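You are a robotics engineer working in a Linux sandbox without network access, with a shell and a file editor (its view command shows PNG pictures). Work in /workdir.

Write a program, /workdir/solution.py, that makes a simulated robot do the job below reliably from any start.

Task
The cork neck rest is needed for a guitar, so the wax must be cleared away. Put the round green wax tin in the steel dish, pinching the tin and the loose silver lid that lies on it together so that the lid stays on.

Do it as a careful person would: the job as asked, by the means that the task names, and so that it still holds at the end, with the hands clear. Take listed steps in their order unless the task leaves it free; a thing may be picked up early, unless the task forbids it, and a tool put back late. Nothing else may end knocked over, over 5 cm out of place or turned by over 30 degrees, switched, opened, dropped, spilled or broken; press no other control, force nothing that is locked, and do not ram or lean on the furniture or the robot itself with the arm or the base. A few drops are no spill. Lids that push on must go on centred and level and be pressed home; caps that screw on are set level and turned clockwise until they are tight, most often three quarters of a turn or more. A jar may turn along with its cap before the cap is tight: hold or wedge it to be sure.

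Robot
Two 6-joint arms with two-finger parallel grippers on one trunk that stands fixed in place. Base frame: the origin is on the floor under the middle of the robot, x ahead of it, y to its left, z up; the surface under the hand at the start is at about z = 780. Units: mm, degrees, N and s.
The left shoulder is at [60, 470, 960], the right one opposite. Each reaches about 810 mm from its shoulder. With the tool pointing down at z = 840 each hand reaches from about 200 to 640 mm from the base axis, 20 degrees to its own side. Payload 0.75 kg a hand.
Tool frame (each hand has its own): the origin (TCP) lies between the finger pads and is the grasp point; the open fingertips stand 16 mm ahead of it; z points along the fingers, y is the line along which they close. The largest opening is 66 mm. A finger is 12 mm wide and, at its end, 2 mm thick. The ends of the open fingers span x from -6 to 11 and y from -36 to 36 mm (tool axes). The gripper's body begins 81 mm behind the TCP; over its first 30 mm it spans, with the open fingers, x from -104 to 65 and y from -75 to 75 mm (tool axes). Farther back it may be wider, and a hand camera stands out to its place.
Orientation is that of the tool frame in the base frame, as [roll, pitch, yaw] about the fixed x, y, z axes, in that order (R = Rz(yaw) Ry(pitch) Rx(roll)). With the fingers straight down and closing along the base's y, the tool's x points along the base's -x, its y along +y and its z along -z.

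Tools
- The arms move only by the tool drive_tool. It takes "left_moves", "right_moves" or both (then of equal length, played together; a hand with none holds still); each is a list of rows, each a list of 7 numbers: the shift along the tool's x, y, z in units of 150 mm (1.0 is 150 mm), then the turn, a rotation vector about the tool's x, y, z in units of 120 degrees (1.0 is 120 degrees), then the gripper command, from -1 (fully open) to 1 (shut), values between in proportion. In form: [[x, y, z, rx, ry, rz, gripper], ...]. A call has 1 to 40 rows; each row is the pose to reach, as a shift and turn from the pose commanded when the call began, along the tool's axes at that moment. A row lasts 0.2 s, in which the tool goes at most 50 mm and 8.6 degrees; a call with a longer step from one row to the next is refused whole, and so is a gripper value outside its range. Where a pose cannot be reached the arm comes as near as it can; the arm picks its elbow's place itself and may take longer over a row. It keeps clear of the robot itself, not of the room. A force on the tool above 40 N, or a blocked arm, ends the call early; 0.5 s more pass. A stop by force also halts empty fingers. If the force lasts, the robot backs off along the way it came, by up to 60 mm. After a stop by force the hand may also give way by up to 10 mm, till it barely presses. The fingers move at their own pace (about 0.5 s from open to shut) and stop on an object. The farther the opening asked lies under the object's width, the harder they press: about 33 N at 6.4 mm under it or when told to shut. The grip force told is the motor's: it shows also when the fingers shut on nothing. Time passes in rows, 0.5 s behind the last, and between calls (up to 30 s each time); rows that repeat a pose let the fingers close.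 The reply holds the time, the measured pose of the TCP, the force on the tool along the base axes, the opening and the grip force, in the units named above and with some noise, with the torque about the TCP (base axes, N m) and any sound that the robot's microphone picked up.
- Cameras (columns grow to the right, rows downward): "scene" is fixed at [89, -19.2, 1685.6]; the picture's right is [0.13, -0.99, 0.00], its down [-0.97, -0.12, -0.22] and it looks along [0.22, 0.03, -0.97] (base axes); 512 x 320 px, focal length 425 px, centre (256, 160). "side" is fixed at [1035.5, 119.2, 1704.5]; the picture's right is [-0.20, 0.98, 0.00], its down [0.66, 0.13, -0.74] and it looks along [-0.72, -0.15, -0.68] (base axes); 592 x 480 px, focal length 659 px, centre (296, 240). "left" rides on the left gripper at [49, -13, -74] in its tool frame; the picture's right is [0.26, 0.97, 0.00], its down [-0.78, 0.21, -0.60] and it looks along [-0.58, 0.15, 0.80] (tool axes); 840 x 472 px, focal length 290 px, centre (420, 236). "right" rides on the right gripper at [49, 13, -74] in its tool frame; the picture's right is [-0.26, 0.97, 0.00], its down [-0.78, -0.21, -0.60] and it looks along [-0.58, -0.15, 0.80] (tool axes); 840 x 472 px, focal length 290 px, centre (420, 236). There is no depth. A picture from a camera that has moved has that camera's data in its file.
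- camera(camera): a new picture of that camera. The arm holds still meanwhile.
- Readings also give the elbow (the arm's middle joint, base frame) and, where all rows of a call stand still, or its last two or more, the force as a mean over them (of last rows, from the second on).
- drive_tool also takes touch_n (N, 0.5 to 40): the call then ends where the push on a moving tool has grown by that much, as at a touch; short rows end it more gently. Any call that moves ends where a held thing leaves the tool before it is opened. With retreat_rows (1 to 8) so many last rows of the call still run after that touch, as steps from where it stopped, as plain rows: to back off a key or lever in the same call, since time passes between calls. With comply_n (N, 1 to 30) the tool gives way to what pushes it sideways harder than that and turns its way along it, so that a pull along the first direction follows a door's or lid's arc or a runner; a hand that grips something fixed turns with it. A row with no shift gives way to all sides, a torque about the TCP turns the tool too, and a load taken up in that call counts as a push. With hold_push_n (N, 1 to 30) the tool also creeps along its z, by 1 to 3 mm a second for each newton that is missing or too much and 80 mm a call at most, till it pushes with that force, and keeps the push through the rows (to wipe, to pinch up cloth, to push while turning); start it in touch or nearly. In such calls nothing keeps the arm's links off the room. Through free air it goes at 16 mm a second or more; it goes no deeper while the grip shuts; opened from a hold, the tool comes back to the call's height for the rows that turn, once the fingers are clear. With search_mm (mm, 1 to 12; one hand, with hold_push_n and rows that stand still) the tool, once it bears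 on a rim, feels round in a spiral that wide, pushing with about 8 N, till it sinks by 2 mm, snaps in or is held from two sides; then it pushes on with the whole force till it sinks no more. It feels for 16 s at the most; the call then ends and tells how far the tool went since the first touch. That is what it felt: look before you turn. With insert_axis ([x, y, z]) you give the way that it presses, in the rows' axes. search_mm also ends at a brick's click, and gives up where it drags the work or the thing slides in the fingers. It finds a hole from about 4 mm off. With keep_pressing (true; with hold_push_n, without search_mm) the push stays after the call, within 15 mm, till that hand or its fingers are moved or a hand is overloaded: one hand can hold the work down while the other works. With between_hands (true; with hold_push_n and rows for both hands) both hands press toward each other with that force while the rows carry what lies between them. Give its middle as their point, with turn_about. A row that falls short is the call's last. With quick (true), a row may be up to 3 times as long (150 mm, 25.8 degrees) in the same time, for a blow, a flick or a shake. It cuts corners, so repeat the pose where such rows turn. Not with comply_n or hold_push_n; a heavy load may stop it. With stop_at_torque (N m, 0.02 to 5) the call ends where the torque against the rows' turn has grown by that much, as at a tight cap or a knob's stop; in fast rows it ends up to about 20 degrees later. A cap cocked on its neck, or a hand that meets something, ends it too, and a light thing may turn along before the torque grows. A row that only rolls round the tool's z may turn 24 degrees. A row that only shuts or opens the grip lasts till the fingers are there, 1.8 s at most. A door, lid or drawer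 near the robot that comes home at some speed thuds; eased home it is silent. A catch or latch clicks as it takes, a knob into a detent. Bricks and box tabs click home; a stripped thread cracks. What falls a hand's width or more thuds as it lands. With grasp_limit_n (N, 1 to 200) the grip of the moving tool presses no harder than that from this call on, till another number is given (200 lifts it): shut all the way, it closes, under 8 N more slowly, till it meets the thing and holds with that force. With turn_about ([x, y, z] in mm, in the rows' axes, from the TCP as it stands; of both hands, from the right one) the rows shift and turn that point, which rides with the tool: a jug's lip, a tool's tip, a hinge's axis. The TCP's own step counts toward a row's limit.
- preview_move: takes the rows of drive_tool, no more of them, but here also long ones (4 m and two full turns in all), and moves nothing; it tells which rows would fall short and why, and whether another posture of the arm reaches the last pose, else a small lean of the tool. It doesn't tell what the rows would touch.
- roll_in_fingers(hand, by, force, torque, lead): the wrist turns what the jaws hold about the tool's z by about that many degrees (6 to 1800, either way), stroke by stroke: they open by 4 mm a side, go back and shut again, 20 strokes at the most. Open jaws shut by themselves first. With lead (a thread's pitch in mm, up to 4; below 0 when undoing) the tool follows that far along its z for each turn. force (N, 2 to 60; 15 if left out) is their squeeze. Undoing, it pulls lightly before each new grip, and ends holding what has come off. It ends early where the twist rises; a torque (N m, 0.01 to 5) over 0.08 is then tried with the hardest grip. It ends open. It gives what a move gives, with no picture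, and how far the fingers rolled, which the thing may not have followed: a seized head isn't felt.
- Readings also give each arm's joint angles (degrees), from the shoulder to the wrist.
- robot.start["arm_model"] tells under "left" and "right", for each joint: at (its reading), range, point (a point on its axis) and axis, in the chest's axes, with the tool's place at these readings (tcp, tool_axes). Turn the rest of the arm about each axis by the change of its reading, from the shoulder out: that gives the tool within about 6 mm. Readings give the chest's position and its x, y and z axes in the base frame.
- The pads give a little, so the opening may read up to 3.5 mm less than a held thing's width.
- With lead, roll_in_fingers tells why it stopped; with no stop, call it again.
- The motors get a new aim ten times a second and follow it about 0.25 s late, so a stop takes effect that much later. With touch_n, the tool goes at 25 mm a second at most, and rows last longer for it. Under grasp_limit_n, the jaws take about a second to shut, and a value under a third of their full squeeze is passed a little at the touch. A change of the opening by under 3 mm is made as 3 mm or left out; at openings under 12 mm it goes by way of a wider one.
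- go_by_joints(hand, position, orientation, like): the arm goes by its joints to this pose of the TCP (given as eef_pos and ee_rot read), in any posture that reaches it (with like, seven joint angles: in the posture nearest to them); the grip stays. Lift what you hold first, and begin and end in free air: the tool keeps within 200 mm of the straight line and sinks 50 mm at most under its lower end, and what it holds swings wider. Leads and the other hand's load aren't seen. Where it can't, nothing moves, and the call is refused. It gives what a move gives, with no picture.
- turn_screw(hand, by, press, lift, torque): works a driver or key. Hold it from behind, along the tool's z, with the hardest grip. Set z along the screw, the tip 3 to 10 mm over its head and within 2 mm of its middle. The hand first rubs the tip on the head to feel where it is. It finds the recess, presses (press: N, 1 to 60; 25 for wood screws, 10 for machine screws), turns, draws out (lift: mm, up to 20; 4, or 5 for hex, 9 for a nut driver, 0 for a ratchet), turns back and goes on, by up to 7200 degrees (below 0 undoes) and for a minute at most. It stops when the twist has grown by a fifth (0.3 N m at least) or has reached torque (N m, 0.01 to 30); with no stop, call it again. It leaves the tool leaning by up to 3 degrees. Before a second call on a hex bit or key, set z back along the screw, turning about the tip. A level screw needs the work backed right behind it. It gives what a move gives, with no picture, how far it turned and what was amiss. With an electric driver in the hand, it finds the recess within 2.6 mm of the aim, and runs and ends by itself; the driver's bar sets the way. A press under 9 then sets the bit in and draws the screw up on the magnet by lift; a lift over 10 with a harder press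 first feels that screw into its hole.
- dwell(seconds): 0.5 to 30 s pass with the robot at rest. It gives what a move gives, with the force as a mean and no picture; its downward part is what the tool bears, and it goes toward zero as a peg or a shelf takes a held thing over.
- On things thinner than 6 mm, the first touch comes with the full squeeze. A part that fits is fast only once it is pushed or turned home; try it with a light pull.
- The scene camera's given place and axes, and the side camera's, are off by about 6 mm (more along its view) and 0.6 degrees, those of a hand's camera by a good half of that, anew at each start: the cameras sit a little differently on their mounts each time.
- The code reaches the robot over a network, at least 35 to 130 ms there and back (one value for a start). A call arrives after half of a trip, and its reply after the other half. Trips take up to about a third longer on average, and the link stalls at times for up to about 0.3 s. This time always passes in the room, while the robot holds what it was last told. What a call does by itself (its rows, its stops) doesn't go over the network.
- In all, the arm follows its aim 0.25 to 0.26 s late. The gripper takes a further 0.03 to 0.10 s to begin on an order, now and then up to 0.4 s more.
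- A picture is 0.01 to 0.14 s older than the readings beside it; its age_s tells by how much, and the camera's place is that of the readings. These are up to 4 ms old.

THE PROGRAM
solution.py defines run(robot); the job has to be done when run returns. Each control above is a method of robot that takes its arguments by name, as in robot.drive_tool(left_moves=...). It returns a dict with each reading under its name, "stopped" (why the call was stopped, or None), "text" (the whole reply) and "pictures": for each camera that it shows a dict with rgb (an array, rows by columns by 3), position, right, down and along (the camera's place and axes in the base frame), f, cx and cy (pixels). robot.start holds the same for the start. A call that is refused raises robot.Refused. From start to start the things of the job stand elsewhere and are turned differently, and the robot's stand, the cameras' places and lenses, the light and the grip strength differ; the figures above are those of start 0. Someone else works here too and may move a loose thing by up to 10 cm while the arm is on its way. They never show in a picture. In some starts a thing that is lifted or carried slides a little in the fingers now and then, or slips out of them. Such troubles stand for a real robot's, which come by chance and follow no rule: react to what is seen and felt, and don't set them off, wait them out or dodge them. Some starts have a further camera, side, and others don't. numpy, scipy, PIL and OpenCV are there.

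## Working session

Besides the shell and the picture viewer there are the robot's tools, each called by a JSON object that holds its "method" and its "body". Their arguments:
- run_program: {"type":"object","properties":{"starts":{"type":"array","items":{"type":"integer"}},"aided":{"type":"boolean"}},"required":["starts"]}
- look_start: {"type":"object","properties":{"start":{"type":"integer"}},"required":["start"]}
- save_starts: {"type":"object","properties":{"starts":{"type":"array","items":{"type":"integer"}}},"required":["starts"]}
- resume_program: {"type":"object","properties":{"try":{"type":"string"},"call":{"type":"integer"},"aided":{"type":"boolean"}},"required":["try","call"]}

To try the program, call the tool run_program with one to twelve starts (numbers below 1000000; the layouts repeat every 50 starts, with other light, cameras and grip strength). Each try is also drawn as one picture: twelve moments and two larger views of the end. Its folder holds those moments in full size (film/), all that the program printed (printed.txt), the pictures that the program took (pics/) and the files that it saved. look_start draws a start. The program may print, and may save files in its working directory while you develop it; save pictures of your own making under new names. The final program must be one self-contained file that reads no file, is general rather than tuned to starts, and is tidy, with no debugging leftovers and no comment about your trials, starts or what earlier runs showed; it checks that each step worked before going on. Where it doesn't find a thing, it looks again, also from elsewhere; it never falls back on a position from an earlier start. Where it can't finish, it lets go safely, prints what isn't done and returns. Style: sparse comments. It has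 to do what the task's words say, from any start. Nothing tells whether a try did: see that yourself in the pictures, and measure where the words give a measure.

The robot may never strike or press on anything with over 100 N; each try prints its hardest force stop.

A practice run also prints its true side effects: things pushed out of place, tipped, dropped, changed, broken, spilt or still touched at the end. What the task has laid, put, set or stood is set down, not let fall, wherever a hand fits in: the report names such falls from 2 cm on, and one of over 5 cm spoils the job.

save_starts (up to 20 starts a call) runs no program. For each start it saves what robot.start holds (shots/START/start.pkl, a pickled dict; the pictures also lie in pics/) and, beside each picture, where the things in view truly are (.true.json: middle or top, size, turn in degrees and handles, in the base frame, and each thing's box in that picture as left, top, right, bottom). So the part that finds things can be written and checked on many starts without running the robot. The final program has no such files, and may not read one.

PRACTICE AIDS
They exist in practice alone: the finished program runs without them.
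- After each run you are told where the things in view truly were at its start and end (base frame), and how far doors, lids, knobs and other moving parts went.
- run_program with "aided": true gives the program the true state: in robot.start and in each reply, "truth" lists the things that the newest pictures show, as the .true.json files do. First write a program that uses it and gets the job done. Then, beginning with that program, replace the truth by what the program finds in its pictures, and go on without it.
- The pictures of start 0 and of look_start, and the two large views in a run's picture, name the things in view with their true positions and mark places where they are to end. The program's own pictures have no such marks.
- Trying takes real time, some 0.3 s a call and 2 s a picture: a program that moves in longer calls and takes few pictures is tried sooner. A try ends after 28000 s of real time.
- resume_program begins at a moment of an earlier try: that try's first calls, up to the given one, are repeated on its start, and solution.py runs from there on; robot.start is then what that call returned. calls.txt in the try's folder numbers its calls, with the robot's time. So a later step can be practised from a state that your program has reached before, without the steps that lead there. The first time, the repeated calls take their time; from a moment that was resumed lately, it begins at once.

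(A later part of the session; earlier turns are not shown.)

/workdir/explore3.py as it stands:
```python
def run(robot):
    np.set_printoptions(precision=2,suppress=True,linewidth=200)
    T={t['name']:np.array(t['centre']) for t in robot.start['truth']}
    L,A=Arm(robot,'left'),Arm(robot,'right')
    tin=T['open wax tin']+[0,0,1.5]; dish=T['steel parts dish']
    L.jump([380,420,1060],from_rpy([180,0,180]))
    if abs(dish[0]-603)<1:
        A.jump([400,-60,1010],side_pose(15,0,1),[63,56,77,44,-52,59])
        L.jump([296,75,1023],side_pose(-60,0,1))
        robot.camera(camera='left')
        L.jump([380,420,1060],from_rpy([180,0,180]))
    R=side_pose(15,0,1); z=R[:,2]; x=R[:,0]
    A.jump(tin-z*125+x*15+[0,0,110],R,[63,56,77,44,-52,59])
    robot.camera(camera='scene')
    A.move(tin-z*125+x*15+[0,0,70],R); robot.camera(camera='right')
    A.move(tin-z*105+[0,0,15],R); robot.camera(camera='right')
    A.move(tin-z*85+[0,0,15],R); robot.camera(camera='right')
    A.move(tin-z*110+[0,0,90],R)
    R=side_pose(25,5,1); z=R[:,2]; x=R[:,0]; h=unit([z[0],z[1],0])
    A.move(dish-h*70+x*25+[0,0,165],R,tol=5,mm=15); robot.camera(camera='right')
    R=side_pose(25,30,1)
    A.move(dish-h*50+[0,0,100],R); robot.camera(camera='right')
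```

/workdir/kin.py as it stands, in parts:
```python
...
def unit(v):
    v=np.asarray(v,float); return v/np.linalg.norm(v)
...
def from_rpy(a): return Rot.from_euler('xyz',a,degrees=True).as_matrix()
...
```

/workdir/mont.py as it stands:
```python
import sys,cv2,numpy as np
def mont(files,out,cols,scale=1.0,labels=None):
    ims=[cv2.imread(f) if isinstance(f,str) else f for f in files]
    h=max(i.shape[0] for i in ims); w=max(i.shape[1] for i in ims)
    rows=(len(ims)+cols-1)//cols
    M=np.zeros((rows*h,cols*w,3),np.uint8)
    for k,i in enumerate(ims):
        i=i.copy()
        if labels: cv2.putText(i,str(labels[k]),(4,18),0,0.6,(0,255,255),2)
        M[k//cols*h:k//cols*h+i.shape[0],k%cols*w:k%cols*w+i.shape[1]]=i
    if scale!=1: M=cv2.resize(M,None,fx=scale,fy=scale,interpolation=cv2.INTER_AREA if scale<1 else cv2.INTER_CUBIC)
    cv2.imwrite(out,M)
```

View /workdir/pics/e1.png

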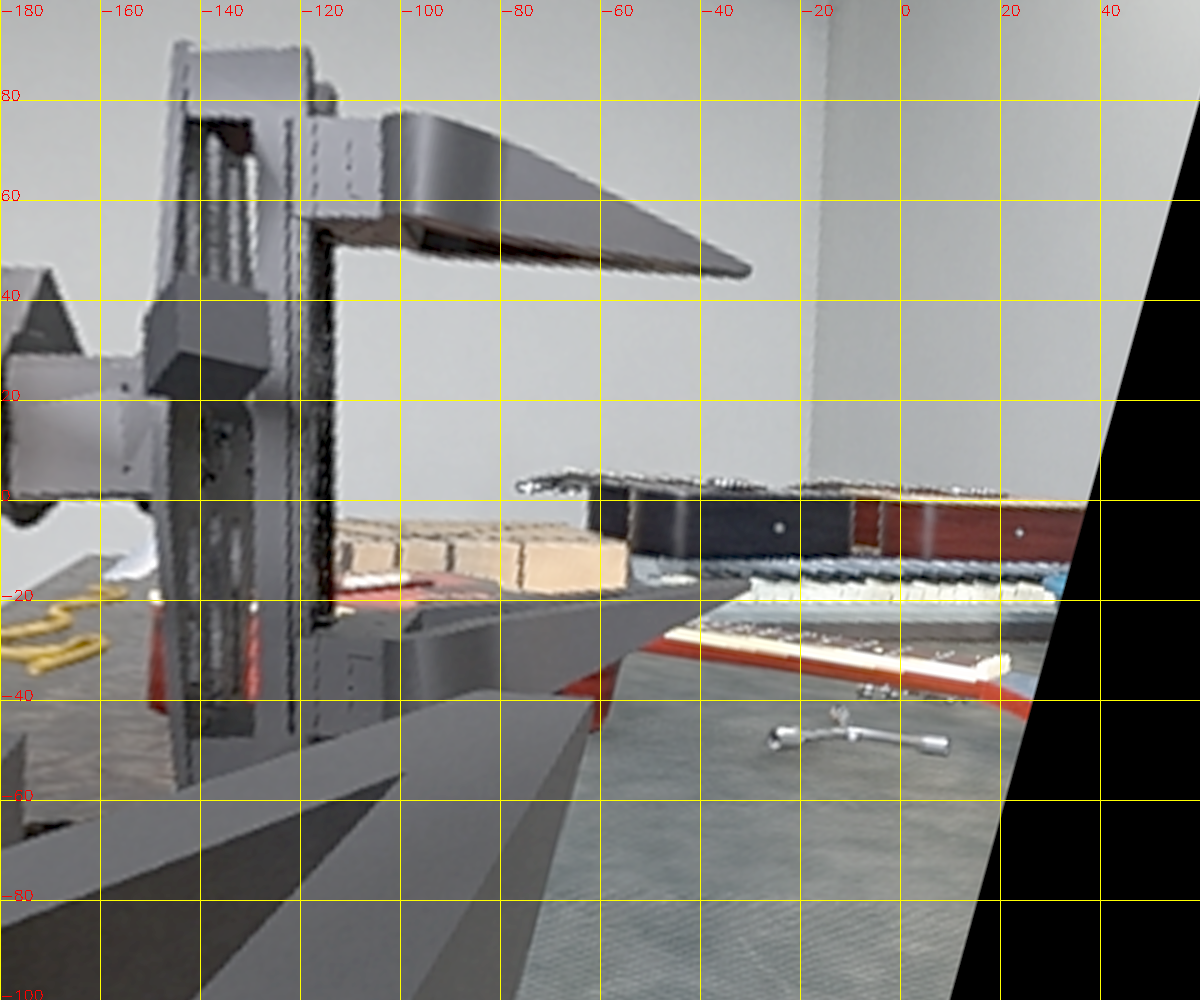

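```bash
cd /workdir; sed -i 's/^        print(.  step err.*$/        LOG.write(f"step err {np.round(s.p-p,1)} dq {np.round(s.q-q,2)} w {w.astype(int)} off {np.round(s.q-qc,2)} q {np.round(s.q)}\\n")/' arm0.py; sed -i '1i LOG=open("log.txt","w",buffering=1)' arm0.py; sed -i 's/if abs(dish\[0\]-603)<1:/if 0:/; s/A.move(tin-z\*85+\[0,0,15\],R)/A.move(tin-z*90+[0,0,15],R)/; s/dish-h\*50+\[0,0,100\]/dish-h*50+[0,0,115]/' explore3.py; cat kin.py arm0.py explore3.py > solution.py
```

```text
(no output)
```

{"method": "run_program", "body": {"starts": [1,3,4,5,7,8,10,12,14,15], "aided": true}}

```text
start 1: the program ran to its end; ended at 32 s after 26 calls; force stops 0; side effects: none; picture: runs/006_start1/film.png
truly, at the start (base frame, mm): open wax tin middle [400.0, 100.0, 874.0], turned -90.0 degrees; steel parts dish middle [309.0, -107.0, 801.0], turned -30.0 degrees; wax tin lid middle [400.0, 100.0, 884.0], turned -90.0 degrees; cork neck rest middle [400.0, 100.0, 822.0], turned -90.0 degrees; loose string post middle [689.0, -174.0, 783.0], turned -151.0 degrees; loose string post middle [701.0, -158.0, 783.0], turned -175.0 degrees; loose string post middle [708.0, -132.0, 783.0], turned -176.0 degrees
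truly, at the end (base frame, mm): open wax tin middle [400.0, 100.0, 874.0], turned -90.0 degrees; steel parts dish middle [309.0, -107.0, 801.0], turned -30.0 degrees; wax tin lid middle [400.0, 100.0, 884.0], turned -90.0 degrees; cork neck rest middle [400.0, 100.0, 822.0], turned -90.0 degrees; polishing cloth middle [590.0, 580.0, 787.0], its own corners [[502.0, 633.0, 783.0], [521.0, 498.0, 786.0], [679.0, 517.0, 787.0], [658.0, 665.0, 784.0]], 95% lying open; loose string post middle [689.0, -174.0, 783.0], turned -151.0 degrees

start 3: the program ran to its end; ended at 32 s after 26 calls; force stops 0; side effects: none; picture: runs/006_start3/film.png
truly, at the start (base frame, mm): open wax tin middle [450.0, 100.0, 874.0], turned -90.0 degrees; steel parts dish middle [413.0, -95.0, 801.0], turned -137.0 degrees; wax tin lid middle [450.0, 100.0, 884.0], turned -90.0 degrees; cork neck rest middle [450.0, 100.0, 822.0], turned -90.0 degrees
truly, at the end (base frame, mm): open wax tin middle [450.0, 100.0, 874.0], turned -90.0 degrees; steel parts dish middle [413.0, -95.0, 801.0], turned -137.0 degrees; wax tin lid middle [450.0, 100.0, 884.0], turned -90.0 degrees; cork neck rest middle [450.0, 100.0, 822.0], turned -90.0 degrees; loose string post middle [739.0, -174.0, 783.0], turned -151.0 degrees; polishing cloth middle [640.0, 580.0, 787.0], its own corners [[552.0, 633.0, 783.0], [571.0, 498.0, 786.0], [729.0, 516.0, 787.0], [708.0, 665.0, 784.0]], 95% lying open; loose string post middle [751.0, -159.0, 783.0], turned -175.0 degrees; loose string post middle [758.0, -132.0, 783.0], turned -176.0 degrees; loose string post middle [755.0, -175.0, 783.0], turned -128.0 degrees; loose string post middle [766.0, -113.0, 783.0], turned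 167.0 degrees; loose string post middle [767.0, -124.0, 783.0], turned 172.0 degrees; loose string post middle [769.0, -151.0, 783.0], turned 174.0 degrees; loose string post middle [769.0, -170.0, 783.0], turned -123.0 degrees; loose string post middle [779.0, -137.0, 783.0], turned -179.0 degrees; loose string post middle [749.0, -281.0, 783.0], turned -164.0 degrees; loose string post middle [776.0, -193.0, 783.0], turned -178.0 degrees
truly, parts that move: red guitar A-string tuning key turns from 0 (shut) to 360 (open) degrees: 0 at the start, 0 to 0 on the way, 0 at the end; red guitar D-string tuning key turns from 0 (shut) to 360 (open) degrees: 0 at the start, 0 to 0 on the way, 0 at the end; red guitar low E-string tuning key turns from 0 (shut) to 360 (open) degrees: 0 at the start, 0 to 0 on the way, 0 at the end

start 4: the program ran to its end; ended at 29 s after 23 calls; force stops 0; side effects: none; picture: runs/006_start4/film.png
truly, at the start (base frame, mm): open wax tin middle [500.0, 100.0, 874.0], turned -90.0 degrees; steel parts dish middle [450.0, -88.0, 801.0], turned -115.0 degrees; wax tin lid middle [500.0, 100.0, 884.0], turned -90.0 degrees; cork neck rest middle [500.0, 100.0, 822.0], turned -90.0 degrees
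truly, at the end (base frame, mm): open wax tin middle [500.0, 100.0, 874.0], turned -90.0 degrees; steel parts dish middle [450.0, -88.0, 801.0], turned -115.0 degrees; wax tin lid middle [500.0, 100.0, 884.0], turned -90.0 degrees; cork neck rest middle [500.0, 100.0, 822.0], turned -90.0 degrees; loose string post middle [789.0, -174.0, 783.0], turned -151.0 degrees; loose string post middle [801.0, -158.0, 783.0], turned -175.0 degrees; loose string post middle [808.0, -132.0, 783.0], turned -176.0 degrees; loose string post middle [806.0, -174.0, 783.0], turned -128.0 degrees; loose string post middle [816.0, -113.0, 783.0], turned 167.0 degrees; loose string post middle [817.0, -124.0, 783.0], turned 172.0 degrees; loose string post middle [819.0, -151.0, 783.0], turned 174.0 degrees; loose string post middle [819.0, -170.0, 783.0], turned -123.0 degrees; polishing cloth middle [690.0, 580.0, 787.0], its own corners [[602.0, 633.0, 783.0], [621.0, 498.0, 786.0], [779.0, 517.0, 787.0], [758.0, 665.0, 784.0]], 95% lying open; loose string post middle [827.0, -145.0, 783.0], turned 177.0 degrees; loose string post middle [799.0, -281.0, 783.0], turned -164.0 degrees; loose string post middle [829.0, -137.0, 783.0], turned -179.0 degrees
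truly, parts that move: red guitar A-string tuning key turns from 0 (shut) to 360 (open) degrees: 0 at the start, 0 to 0 on the way, 0 at the end; red guitar low E-string tuning key turns from 0 (shut) to 360 (open) degrees: 0 at the start, 0 to 0 on the way, 0 at the end; red guitar D-string tuning key turns from 0 (shut) to 360 (open) degrees: 0 at the start, 0 to 0 on the way, 0 at the end

start 5: the program ran to its end; ended at 30 s after 22 calls; force stops 0; side effects: none; picture: runs/006_start5/film.png
truly, at the start (base frame, mm): open wax tin middle [450.0, 50.0, 874.0], turned -90.0 degrees; steel parts dish middle [599.0, -136.0, 801.0], turned 178.0 degrees; wax tin lid middle [450.0, 50.0, 884.0], turned -90.0 degrees; cork neck rest middle [450.0, 50.0, 822.0], turned -90.0 degrees; loose string post middle [739.0, -224.0, 783.0], turned -151.0 degrees; loose string post middle [751.0, -209.0, 783.0], turned -175.0 degrees; loose string post middle [755.0, -225.0, 783.0], turned -128.0 degrees; loose string post middle [758.0, -182.0, 783.0], turned -176.0 degrees; loose string post middle [766.0, -163.0, 783.0], turned 167.0 degrees; loose string post middle [767.0, -174.0, 783.0], turned 172.0 degrees; loose string post middle [769.0, -201.0, 783.0], turned 174.0 degrees; red guitar A-string tuning key middle [715.0, -433.0, 845.0], turned to 0.0 degrees (shut 0.0, open 360.0); red guitar low E-string tuning key middle [693.0, -464.0, 850.0], turned to 0.0 degrees (shut 0.0, open 360.0)
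truly, at the end (base frame, mm): open wax tin middle [450.0, 50.0, 874.0], turned -90.0 degrees; steel parts dish middle [599.0, -136.0, 801.0], turned 178.0 degrees; wax tin lid middle [450.0, 50.0, 884.0], turned -90.0 degrees; loose string post middle [739.0, -224.0, 783.0], turned -151.0 degrees; loose string post middle [751.0, -209.0, 783.0], turned -175.0 degrees; loose string post middle [758.0, -182.0, 783.0], turned -176.0 degrees; cork neck rest middle [450.0, 50.0, 822.0], turned -90.0 degrees; loose string post middle [766.0, -163.0, 783.0], turned 167.0 degrees; loose string post middle [767.0, -174.0, 783.0], turned 172.0 degrees; loose string post middle [755.0, -225.0, 783.0], turned -128.0 degrees; loose string post middle [769.0, -201.0, 783.0], turned 174.0 degrees; loose string post middle [769.0, -220.0, 783.0], turned -123.0 degrees; loose string post middle [777.0, -195.0, 783.0], turned 177.0 degrees; loose string post middle [779.0, -187.0, 783.0], turned -179.0 degrees; worm peg middle [797.0, -92.0, 783.0], turned 38.0 degrees; loose string post middle [776.0, -243.0, 783.0], turned -178.0 degrees
truly, parts that move: red guitar A-string tuning key turns from 0 (shut) to 360 (open) degrees: 0 at the start, 0 to 0 on the way, 0 at the end; red guitar low E-string tuning key turns from 0 (shut) to 360 (open) degrees: 0 at the start, 0 to 0 on the way, 0 at the end

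start 7: the program ran to its end; ended at 28 s after 22 calls; force stops 0; side effects: none; picture: runs/006_start7/film.png
truly, at the start (base frame, mm): open wax tin middle [450.0, 100.0, 874.0], turned -90.0 degrees; steel parts dish middle [415.0, -103.0, 801.0], turned 123.0 degrees; wax tin lid middle [450.0, 100.0, 884.0], turned -90.0 degrees; cork neck rest middle [450.0, 100.0, 822.0], turned -90.0 degrees
truly, at the end (base frame, mm): open wax tin middle [450.0, 100.0, 874.0], turned -90.0 degrees; steel parts dish middle [415.0, -103.0, 801.0], turned 123.0 degrees; wax tin lid middle [450.0, 100.0, 884.0], turned -90.0 degrees; cork neck rest middle [450.0, 100.0, 822.0], turned -90.0 degrees; loose string post middle [739.0, -174.0, 783.0], turned -151.0 degrees; polishing cloth middle [640.0, 580.0, 787.0], its own corners [[552.0, 633.0, 783.0], [571.0, 498.0, 786.0], [729.0, 517.0, 787.0], [708.0, 665.0, 784.0]], 95% lying open; loose string post middle [751.0, -158.0, 783.0], turned -175.0 degrees; loose string post middle [758.0, -132.0, 783.0], turned -176.0 degrees; loose string post middle [756.0, -174.0, 783.0], turned -128.0 degrees; loose string post middle [766.0, -113.0, 783.0], turned 167.0 degrees; loose string post middle [767.0, -124.0, 783.0], turned 172.0 degrees; loose string post middle [769.0, -151.0, 783.0], turned 174.0 degrees; loose string post middle [769.0, -170.0, 783.0], turned -123.0 degrees; loose string post middle [749.0, -281.0, 783.0], turned -164.0 degrees; red guitar A-string tuning key middle [715.0, -383.0, 845.0], turned to 0.0 degrees (shut 0.0, open 360.0); red guitar D-string tuning key middle [737.0, -352.0, 839.0], turned to 0.0 degrees (shut 0.0, open 360.0)
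truly, parts that move: red guitar A-string tuning key turns from 0 (shut) to 360 (open) degrees: 0 at the start, 0 to 0 on the way, 0 at the end; red guitar D-string tuning key turns from 0 (shut) to 360 (open) degrees: 0 at the start, 0 to 0 on the way, 0 at the end; red guitar low E-string tuning key turns from 0 (shut) to 360 (open) degrees: 0 at the start, 0 to 0 on the way, 0 at the end

start 8: the program ran to its end; ended at 34 s after 26 calls; force stops 0; side effects: none; picture: runs/006_start8/film.png
truly, at the start (base frame, mm): open wax tin middle [450.0, 100.0, 874.0], turned -90.0 degrees; steel parts dish middle [439.0, -76.0, 801.0], turned 172.0 degrees; wax tin lid middle [450.0, 100.0, 884.0], turned -90.0 degrees; cork neck rest middle [450.0, 100.0, 822.0], turned -90.0 degrees
truly, at the end (base frame, mm): open wax tin middle [450.0, 100.0, 874.0], turned -90.0 degrees; steel parts dish middle [439.0, -76.0, 801.0], turned 172.0 degrees; wax tin lid middle [450.0, 100.0, 884.0], turned -90.0 degrees; cork neck rest middle [450.0, 100.0, 822.0], turned -90.0 degrees; loose string post middle [739.0, -174.0, 783.0], turned -151.0 degrees; loose string post middle [751.0, -159.0, 783.0], turned -175.0 degrees; loose string post middle [758.0, -132.0, 783.0], turned -176.0 degrees; loose string post middle [755.0, -175.0, 783.0], turned -128.0 degrees; loose string post middle [766.0, -113.0, 783.0], turned 167.0 degrees; loose string post middle [767.0, -124.0, 783.0], turned 172.0 degrees; polishing cloth middle [640.0, 580.0, 787.0], its own corners [[552.0, 633.0, 783.0], [571.0, 498.0, 786.0], [729.0, 516.0, 787.0], [708.0, 665.0, 784.0]], 95% lying open; loose string post middle [769.0, -151.0, 783.0], turned 174.0 degrees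; loose string post middle [769.0, -170.0, 783.0], turned -123.0 degrees; loose string post middle [779.0, -137.0, 783.0], turned -179.0 degrees; loose string post middle [776.0, -193.0, 783.0], turned -178.0 degrees; worm peg middle [797.0, -42.0, 783.0], turned 38.0 degrees
truly, parts that move: red guitar D-string tuning key turns from 0 (shut) to 360 (open) degrees: 0 at the start, 0 to 0 on the way, 0 at the end; red guitar A-string tuning key turns from 0 (shut) to 360 (open) degrees: 0 at the start, 0 to 0 on the way, 0 at the end

start 10: the program ran to its end; ended at 29 s after 23 calls; force stops 0; side effects: none; picture: runs/006_start10/film.png
truly, at the start (base frame, mm): open wax tin middle [450.0, 50.0, 874.0], turned -90.0 degrees; steel parts dish middle [505.0, -133.0, 801.0], turned -155.0 degrees; wax tin lid middle [450.0, 50.0, 884.0], turned -90.0 degrees; cork neck rest middle [450.0, 50.0, 822.0], turned -90.0 degrees
truly, at the end (base frame, mm): open wax tin middle [450.0, 50.0, 874.0], turned -90.0 degrees; steel parts dish middle [505.0, -133.0, 801.0], turned -155.0 degrees; wax tin lid middle [450.0, 50.0, 884.0], turned -90.0 degrees; cork neck rest middle [450.0, 50.0, 822.0], turned -90.0 degrees; loose string post middle [739.0, -224.0, 783.0], turned -151.0 degrees; loose string post middle [751.0, -208.0, 783.0], turned -175.0 degrees; loose string post middle [758.0, -182.0, 783.0], turned -176.0 degrees; loose string post middle [756.0, -224.0, 783.0], turned -128.0 degrees; loose string post middle [766.0, -163.0, 783.0], turned 167.0 degrees; loose string post middle [767.0, -174.0, 783.0], turned 172.0 degrees; loose string post middle [769.0, -201.0, 783.0], turned 174.0 degrees; loose string post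 middle [769.0, -220.0, 783.0], turned -123.0 degrees; loose string post middle [777.0, -195.0, 783.0], turned 177.0 degrees; loose string post middle [779.0, -187.0, 783.0], turned -179.0 degrees; loose string post middle [776.0, -243.0, 783.0], turned -178.0 degrees; loose string post middle [749.0, -331.0, 783.0], turned -164.0 degrees

start 12: the program ran to its end; ended at 29 s after 23 calls; force stops 0; side effects: none; picture: runs/006_start12/film.png
truly, at the start (base frame, mm): open wax tin middle [450.0, 100.0, 874.0], turned -90.0 degrees; steel parts dish middle [425.0, -81.0, 801.0], turned 117.0 degrees; wax tin lid middle [450.0, 100.0, 884.0], turned -90.0 degrees; cork neck rest middle [450.0, 100.0, 822.0], turned -90.0 degrees; polishing cloth middle [640.0, 580.0, 787.0], its own corners [[552.0, 633.0, 783.0], [571.0, 498.0, 786.0], [729.0, 516.0, 787.0], [708.0, 665.0, 784.0]], 95% lying open
truly, at the end (base frame, mm): open wax tin middle [450.0, 100.0, 874.0], turned -90.0 degrees; steel parts dish middle [425.0, -81.0, 801.0], turned 117.0 degrees; wax tin lid middle [450.0, 100.0, 884.0], turned -90.0 degrees; cork neck rest middle [450.0, 100.0, 822.0], turned -90.0 degrees; loose string post middle [739.0, -174.0, 783.0], turned -151.0 degrees; loose string post middle [751.0, -159.0, 783.0], turned -175.0 degrees; loose string post middle [758.0, -132.0, 783.0], turned -176.0 degrees; loose string post middle [755.0, -175.0, 783.0], turned -128.0 degrees; polishing cloth middle [640.0, 580.0, 787.0], its own corners [[552.0, 633.0, 783.0], [571.0, 498.0, 786.0], [729.0, 516.0, 787.0], [708.0, 665.0, 784.0]], 95% lying open; loose string post middle [766.0, -113.0, 783.0], turned 167.0 degrees; loose string post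 middle [767.0, -124.0, 783.0], turned 172.0 degrees; loose string post middle [769.0, -151.0, 783.0], turned 174.0 degrees; loose string post middle [769.0, -170.0, 783.0], turned -123.0 degrees; loose string post middle [777.0, -145.0, 783.0], turned 177.0 degrees; loose string post middle [779.0, -137.0, 783.0], turned -179.0 degrees; loose string post middle [749.0, -281.0, 783.0], turned -164.0 degrees
truly, parts that move: red guitar A-string tuning key turns from 0 (shut) to 360 (open) degrees: 0 at the start, 0 to 0 on the way, 0 at the end; red guitar D-string tuning key turns from 0 (shut) to 360 (open) degrees: 0 at the start, 0 to 0 on the way, 0 at the end; red guitar low E-string tuning key turns from 0 (shut) to 360 (open) degrees: 0 at the start, 0 to 0 on the way, 0 at the end

start 14: the program ran to its end; ended at 34 s after 28 calls; force stops 0; side effects: none; picture: runs/006_start14/film.png
truly, at the start (base frame, mm): open wax tin middle [400.0, 50.0, 874.0], turned -90.0 degrees; steel parts dish middle [294.0, -118.0, 801.0], turned -102.0 degrees; wax tin lid middle [400.0, 50.0, 884.0], turned -90.0 degrees; cork neck rest middle [400.0, 50.0, 822.0], turned -90.0 degrees; red guitar low E-string tuning key middle [643.0, -464.0, 850.0], turned to 0.0 degrees (shut 0.0, open 360.0); red guitar A-string tuning key middle [665.0, -433.0, 845.0], turned to 0.0 degrees (shut 0.0, open 360.0); red guitar D-string tuning key middle [687.0, -402.0, 839.0], turned to 0.0 degrees (shut 0.0, open 360.0); loose string post middle [689.0, -224.0, 783.0], turned -151.0 degrees; low E string post middle [671.0, -472.0, 867.0], turned to -0.0 degrees (shut 0.0, open 360.0); low E tuner middle [666.0, -476.0, 850.0], turned to -0.0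 degrees (shut -1.0, open 1.0); loose string post middle [701.0, -209.0, 783.0], turned -175.0 degrees
truly, at the end (base frame, mm): open wax tin middle [400.0, 50.0, 874.0], turned -90.0 degrees; steel parts dish middle [294.0, -118.0, 801.0], turned -102.0 degrees; wax tin lid middle [400.0, 50.0, 884.0], turned -90.0 degrees; cork neck rest middle [400.0, 50.0, 822.0], turned -90.0 degrees; polishing cloth middle [590.0, 530.0, 787.0], its own corners [[502.0, 583.0, 783.0], [521.0, 448.0, 786.0], [679.0, 466.0, 787.0], [658.0, 615.0, 784.0]], 95% lying open
truly, parts that move: red guitar low E-string tuning key turns from 0 (shut) to 360 (open) degrees: 0 at the start, 0 to 0 on the way, 0 at the end; red guitar A-string tuning key turns from 0 (shut) to 360 (open) degrees: 0 at the start, 0 to 0 on the way, 0 at the end; red guitar D-string tuning key turns from 0 (shut) to 360 (open) degrees: 0 at the start, 0 to 0 on the way, 0 at the end; low E string post turns from 0 (shut) to 360 (open) degrees: -0 at the start, -0 to -0 on the way, -0 at the end; low E tuner turns from -1 (shut) to 1 (open) degrees: -0 at the start, -0 to -0 on the way, -0 at the end

start 15: the program ran to its end; ended at 23 s after 18 calls; force stops 0; side effects: none; picture: runs/006_start15/film.png
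truly, at the start (base frame, mm): open wax tin middle [500.0, 100.0, 874.0], turned -90.0 degrees; steel parts dish middle [425.0, -55.0, 801.0], turned -177.0 degrees; wax tin lid middle [500.0, 100.0, 884.0], turned -90.0 degrees; cork neck rest middle [500.0, 100.0, 822.0], turned -90.0 degrees
truly, at the end (base frame, mm): open wax tin middle [500.0, 100.0, 874.0], turned -90.0 degrees; steel parts dish middle [425.0, -55.0, 801.0], turned -177.0 degrees; wax tin lid middle [500.0, 100.0, 884.0], turned -90.0 degrees; cork neck rest middle [500.0, 100.0, 822.0], turned -90.0 degrees; loose string post middle [789.0, -174.0, 783.0], turned -151.0 degrees; polishing cloth middle [690.0, 580.0, 787.0], its own corners [[602.0, 633.0, 783.0], [621.0, 498.0, 786.0], [779.0, 517.0, 787.0], [758.0, 665.0, 784.0]], 95% lying open; loose string post middle [801.0, -158.0, 783.0], turned -175.0 degrees; loose string post middle [808.0, -132.0, 783.0], turned -176.0 degrees
```

```bash
cd /workdir; python3 -c "
from mont import mont
import glob,cv2
fs=[];lb=[]
for d in sorted(glob.glob('runs/006_start*'))[:8]:
    f=sorted(glob.glob(d+'/pics/*_right.png'))[1:]
    for k in (0,2,3,4): fs.append(cv2.imread(f[k])[:400,40:560]); lb.append(d[14:])
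mont(fs,'pics/e1.png',8,0.48,lb)
"
```

```text
(no output)
```

View /workdir/pics/e1.png

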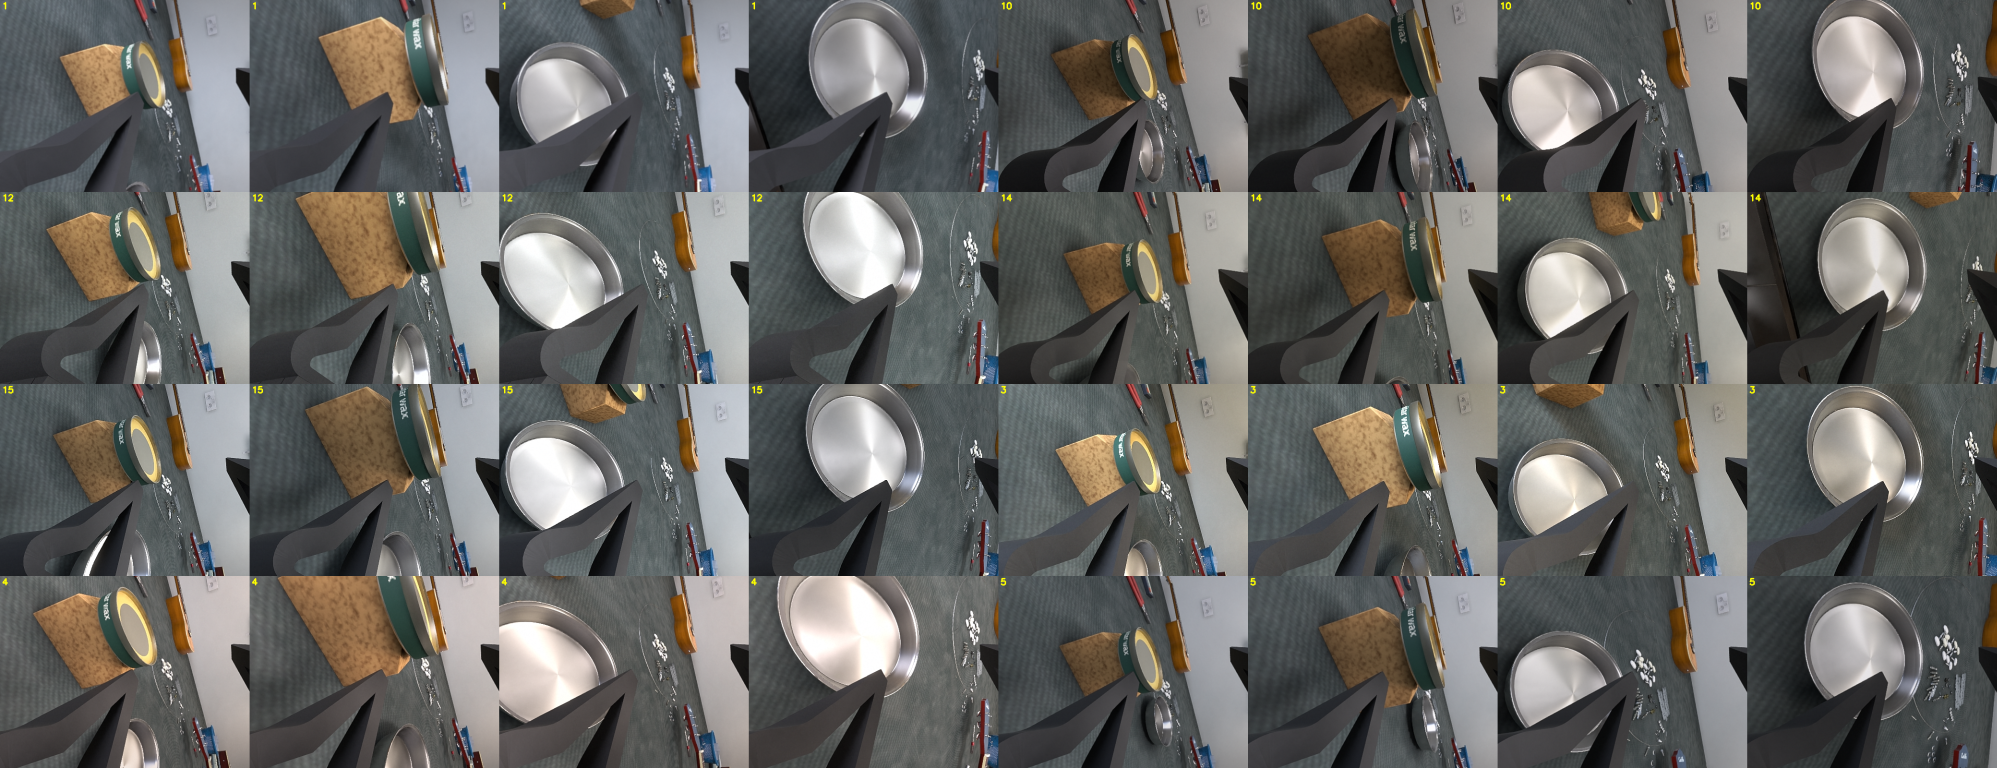

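```bash
cd /workdir; cat > t4.py <<'E'
import cv2,numpy as np,glob,json
fs=sorted(glob.glob('runs/005_start2/pics/*_right.png'))+sorted(glob.glob('runs/003_start2/pics/*_right.png'))[1:]
print(json.load(open(fs[0][:-3]+'json')))
G=[]
for f in fs:
    im=cv2.GaussianBlur(np.log(cv2.imread(f).astype('f4')+12),(0,0),0.8)
    G.append(np.sqrt((cv2.Sobel(im,-1,1,0)**2+cv2.Sobel(im,-1,0,1)**2).sum(2))/8)
g=np.median(G,0)
o=cv2.resize((255*np.clip(g/0.12,0,1)**0.7).astype('u1')[130:,100:800],None,fx=2.5,fy=2.5,interpolation=cv2.INTER_CUBIC)
o=cv2.cvtColor(o,cv2.COLOR_GRAY2BGR)
for x in range(100,800,50): cv2.putText(o,str(x),(int((x-100)*2.5),12),0,.45,(0,255,255),1); o[::6,int((x-100)*2.5)]=(0,160,0)
for y in range(150,472,50): cv2.putText(o,str(y),(0,int((y-130)*2.5)),0,.45,(0,255,255),1); o[int((y-130)*2.5),::6]=(0,160,0)
cv2.imwrite('pics/e1.png',o)
import pickle
print([pickle.load(open(f'shots/{i}/start.pkl','rb'))['pictures']['right']['f'] for i in range(0,40,3)])
E
python3 t4.py
```

```text
{'position': [268.9, -146.5, 1114.0], 'right': [0.2541, 0.9672, -0.0086], 'down': [0.7798, -0.1996, 0.5934], 'along': [0.5722, -0.1574, -0.8049], 'f': 289.6, 'cx': 420.0, 'cy': 236.0, 'age_s': 0.03}
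[289.6, 289.6, 289.6, 289.6, 289.6, 289.6, 289.6, 289.6, 289.6, 289.6, 289.6, 289.6, 289.6, 289.6]
```

View /workdir/pics/e1.png

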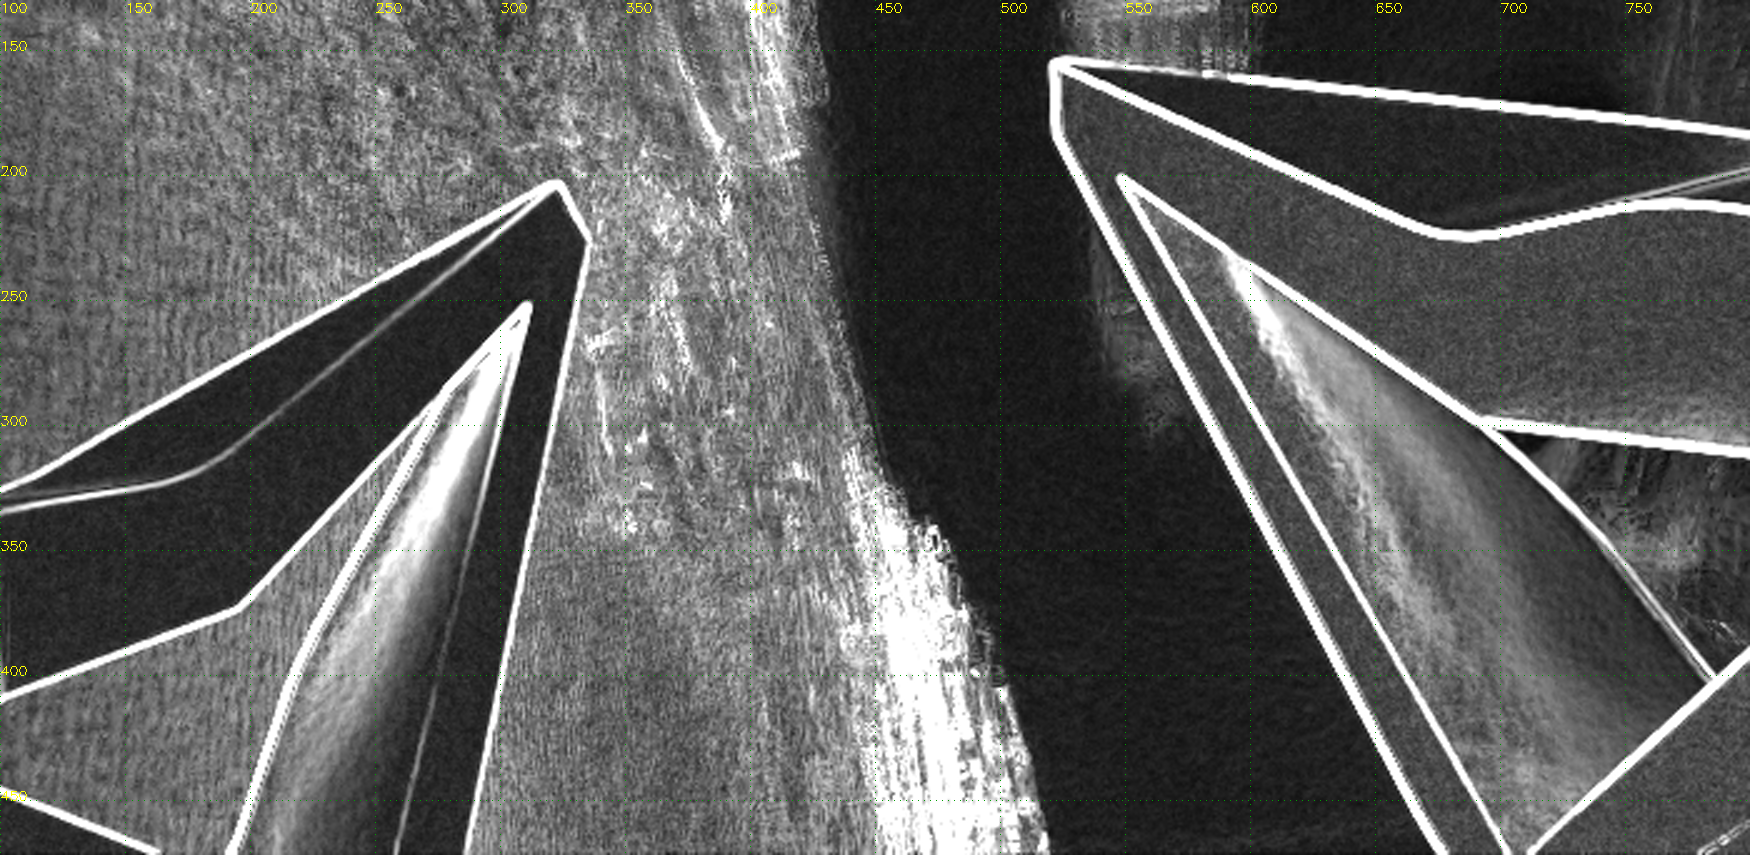

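```bash
cd /workdir; cat > t5.py <<'E'
from kin import *
import pickle
np.set_printoptions(precision=2,suppress=True,linewidth=200)
o=[];C=[]
for i in range(0,40,4):
    s=pickle.load(open(f'shots/{i}/start.pkl','rb')); P=s['pictures']['right']; R=from_rpy(s['right_ee_rot'])
    o.append(R.T@(P['position']-s['right_eef_pos'])); C.append(R.T@np.column_stack([P['right'],P['down'],P['along']]))
print(np.mean(o,0),np.std(o,0)); print(np.round(np.mean(C,0),4).tolist(),np.std(C,0).max())
o=np.mean(o,0); C=np.mean(C,0); M=np.diag([1,-1,1])
def ray(u): return unit(C@[(u[0]-420)/289.6,(u[1]-236)/289.6,1])
def tri(a,b):
    A=np.eye(3)-np.outer(ray(a),ray(a)); B=np.eye(3)-np.outer(M@ray(b),M@ray(b))
    X=np.linalg.solve(A+B,A@o+B@M@o); return X,np.linalg.norm(A@(X-o))
def online(a,b0,b1):
    n=M@np.cross(ray(b0),ray(b1)); t=n@(M@o-o)/(n@ray(a)); return o+t*ray(a)
for n,a,b in [('tipnear',(522.5,155),(323.5,203)),('tipfar',(522.5,184),(335.5,226)),('apex',(548,200.5),(311,251)),('holekink',(692,298),(196,373)),('kink',(683,224),(175,320))]: print(n,*tri(a,b))
print('far',online((522.5,184),(335.5,226),(287,470)),online((676,470),(335.5,226),(287,470)))
print('sil',online((526,155),(321,203),(110,322)),online((800,183),(321,203),(110,322)))
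print('hole',online((548,200.5),(311,251),(259,470)),online((703,470),(311,251),(259,470)))
E
python3 t5.py
```

```text
[ 48.41  12.97 -74.07] [0.57 0.71 0.22]
[[-0.256, -0.7758, -0.5767], [0.9667, -0.2054, -0.1529], [0.0002, -0.5966, 0.8025]] 0.0012426969310595827
tipnear [ 2.95 37.9  23.94] 0.06965281069563614
tipfar [-6.83 36.67 21.34] 0.12691961000867585
apex [-2.84 38.83  1.63] 0.14206288538085005
holekink [  5.87  43.8  -44.64] 0.19429861211995308
kink [ 16.37  43.28 -39.79] 0.11784720922724987
far [-6.67 36.56 20.82] [-33.14  43.52 -55.79]
sil [ 6.46 36.87 15.6 ] [ 17.31  59.5  -37.27]
hole [-2.67 38.69  1.13] [-23.2   43.79 -58.28]
```

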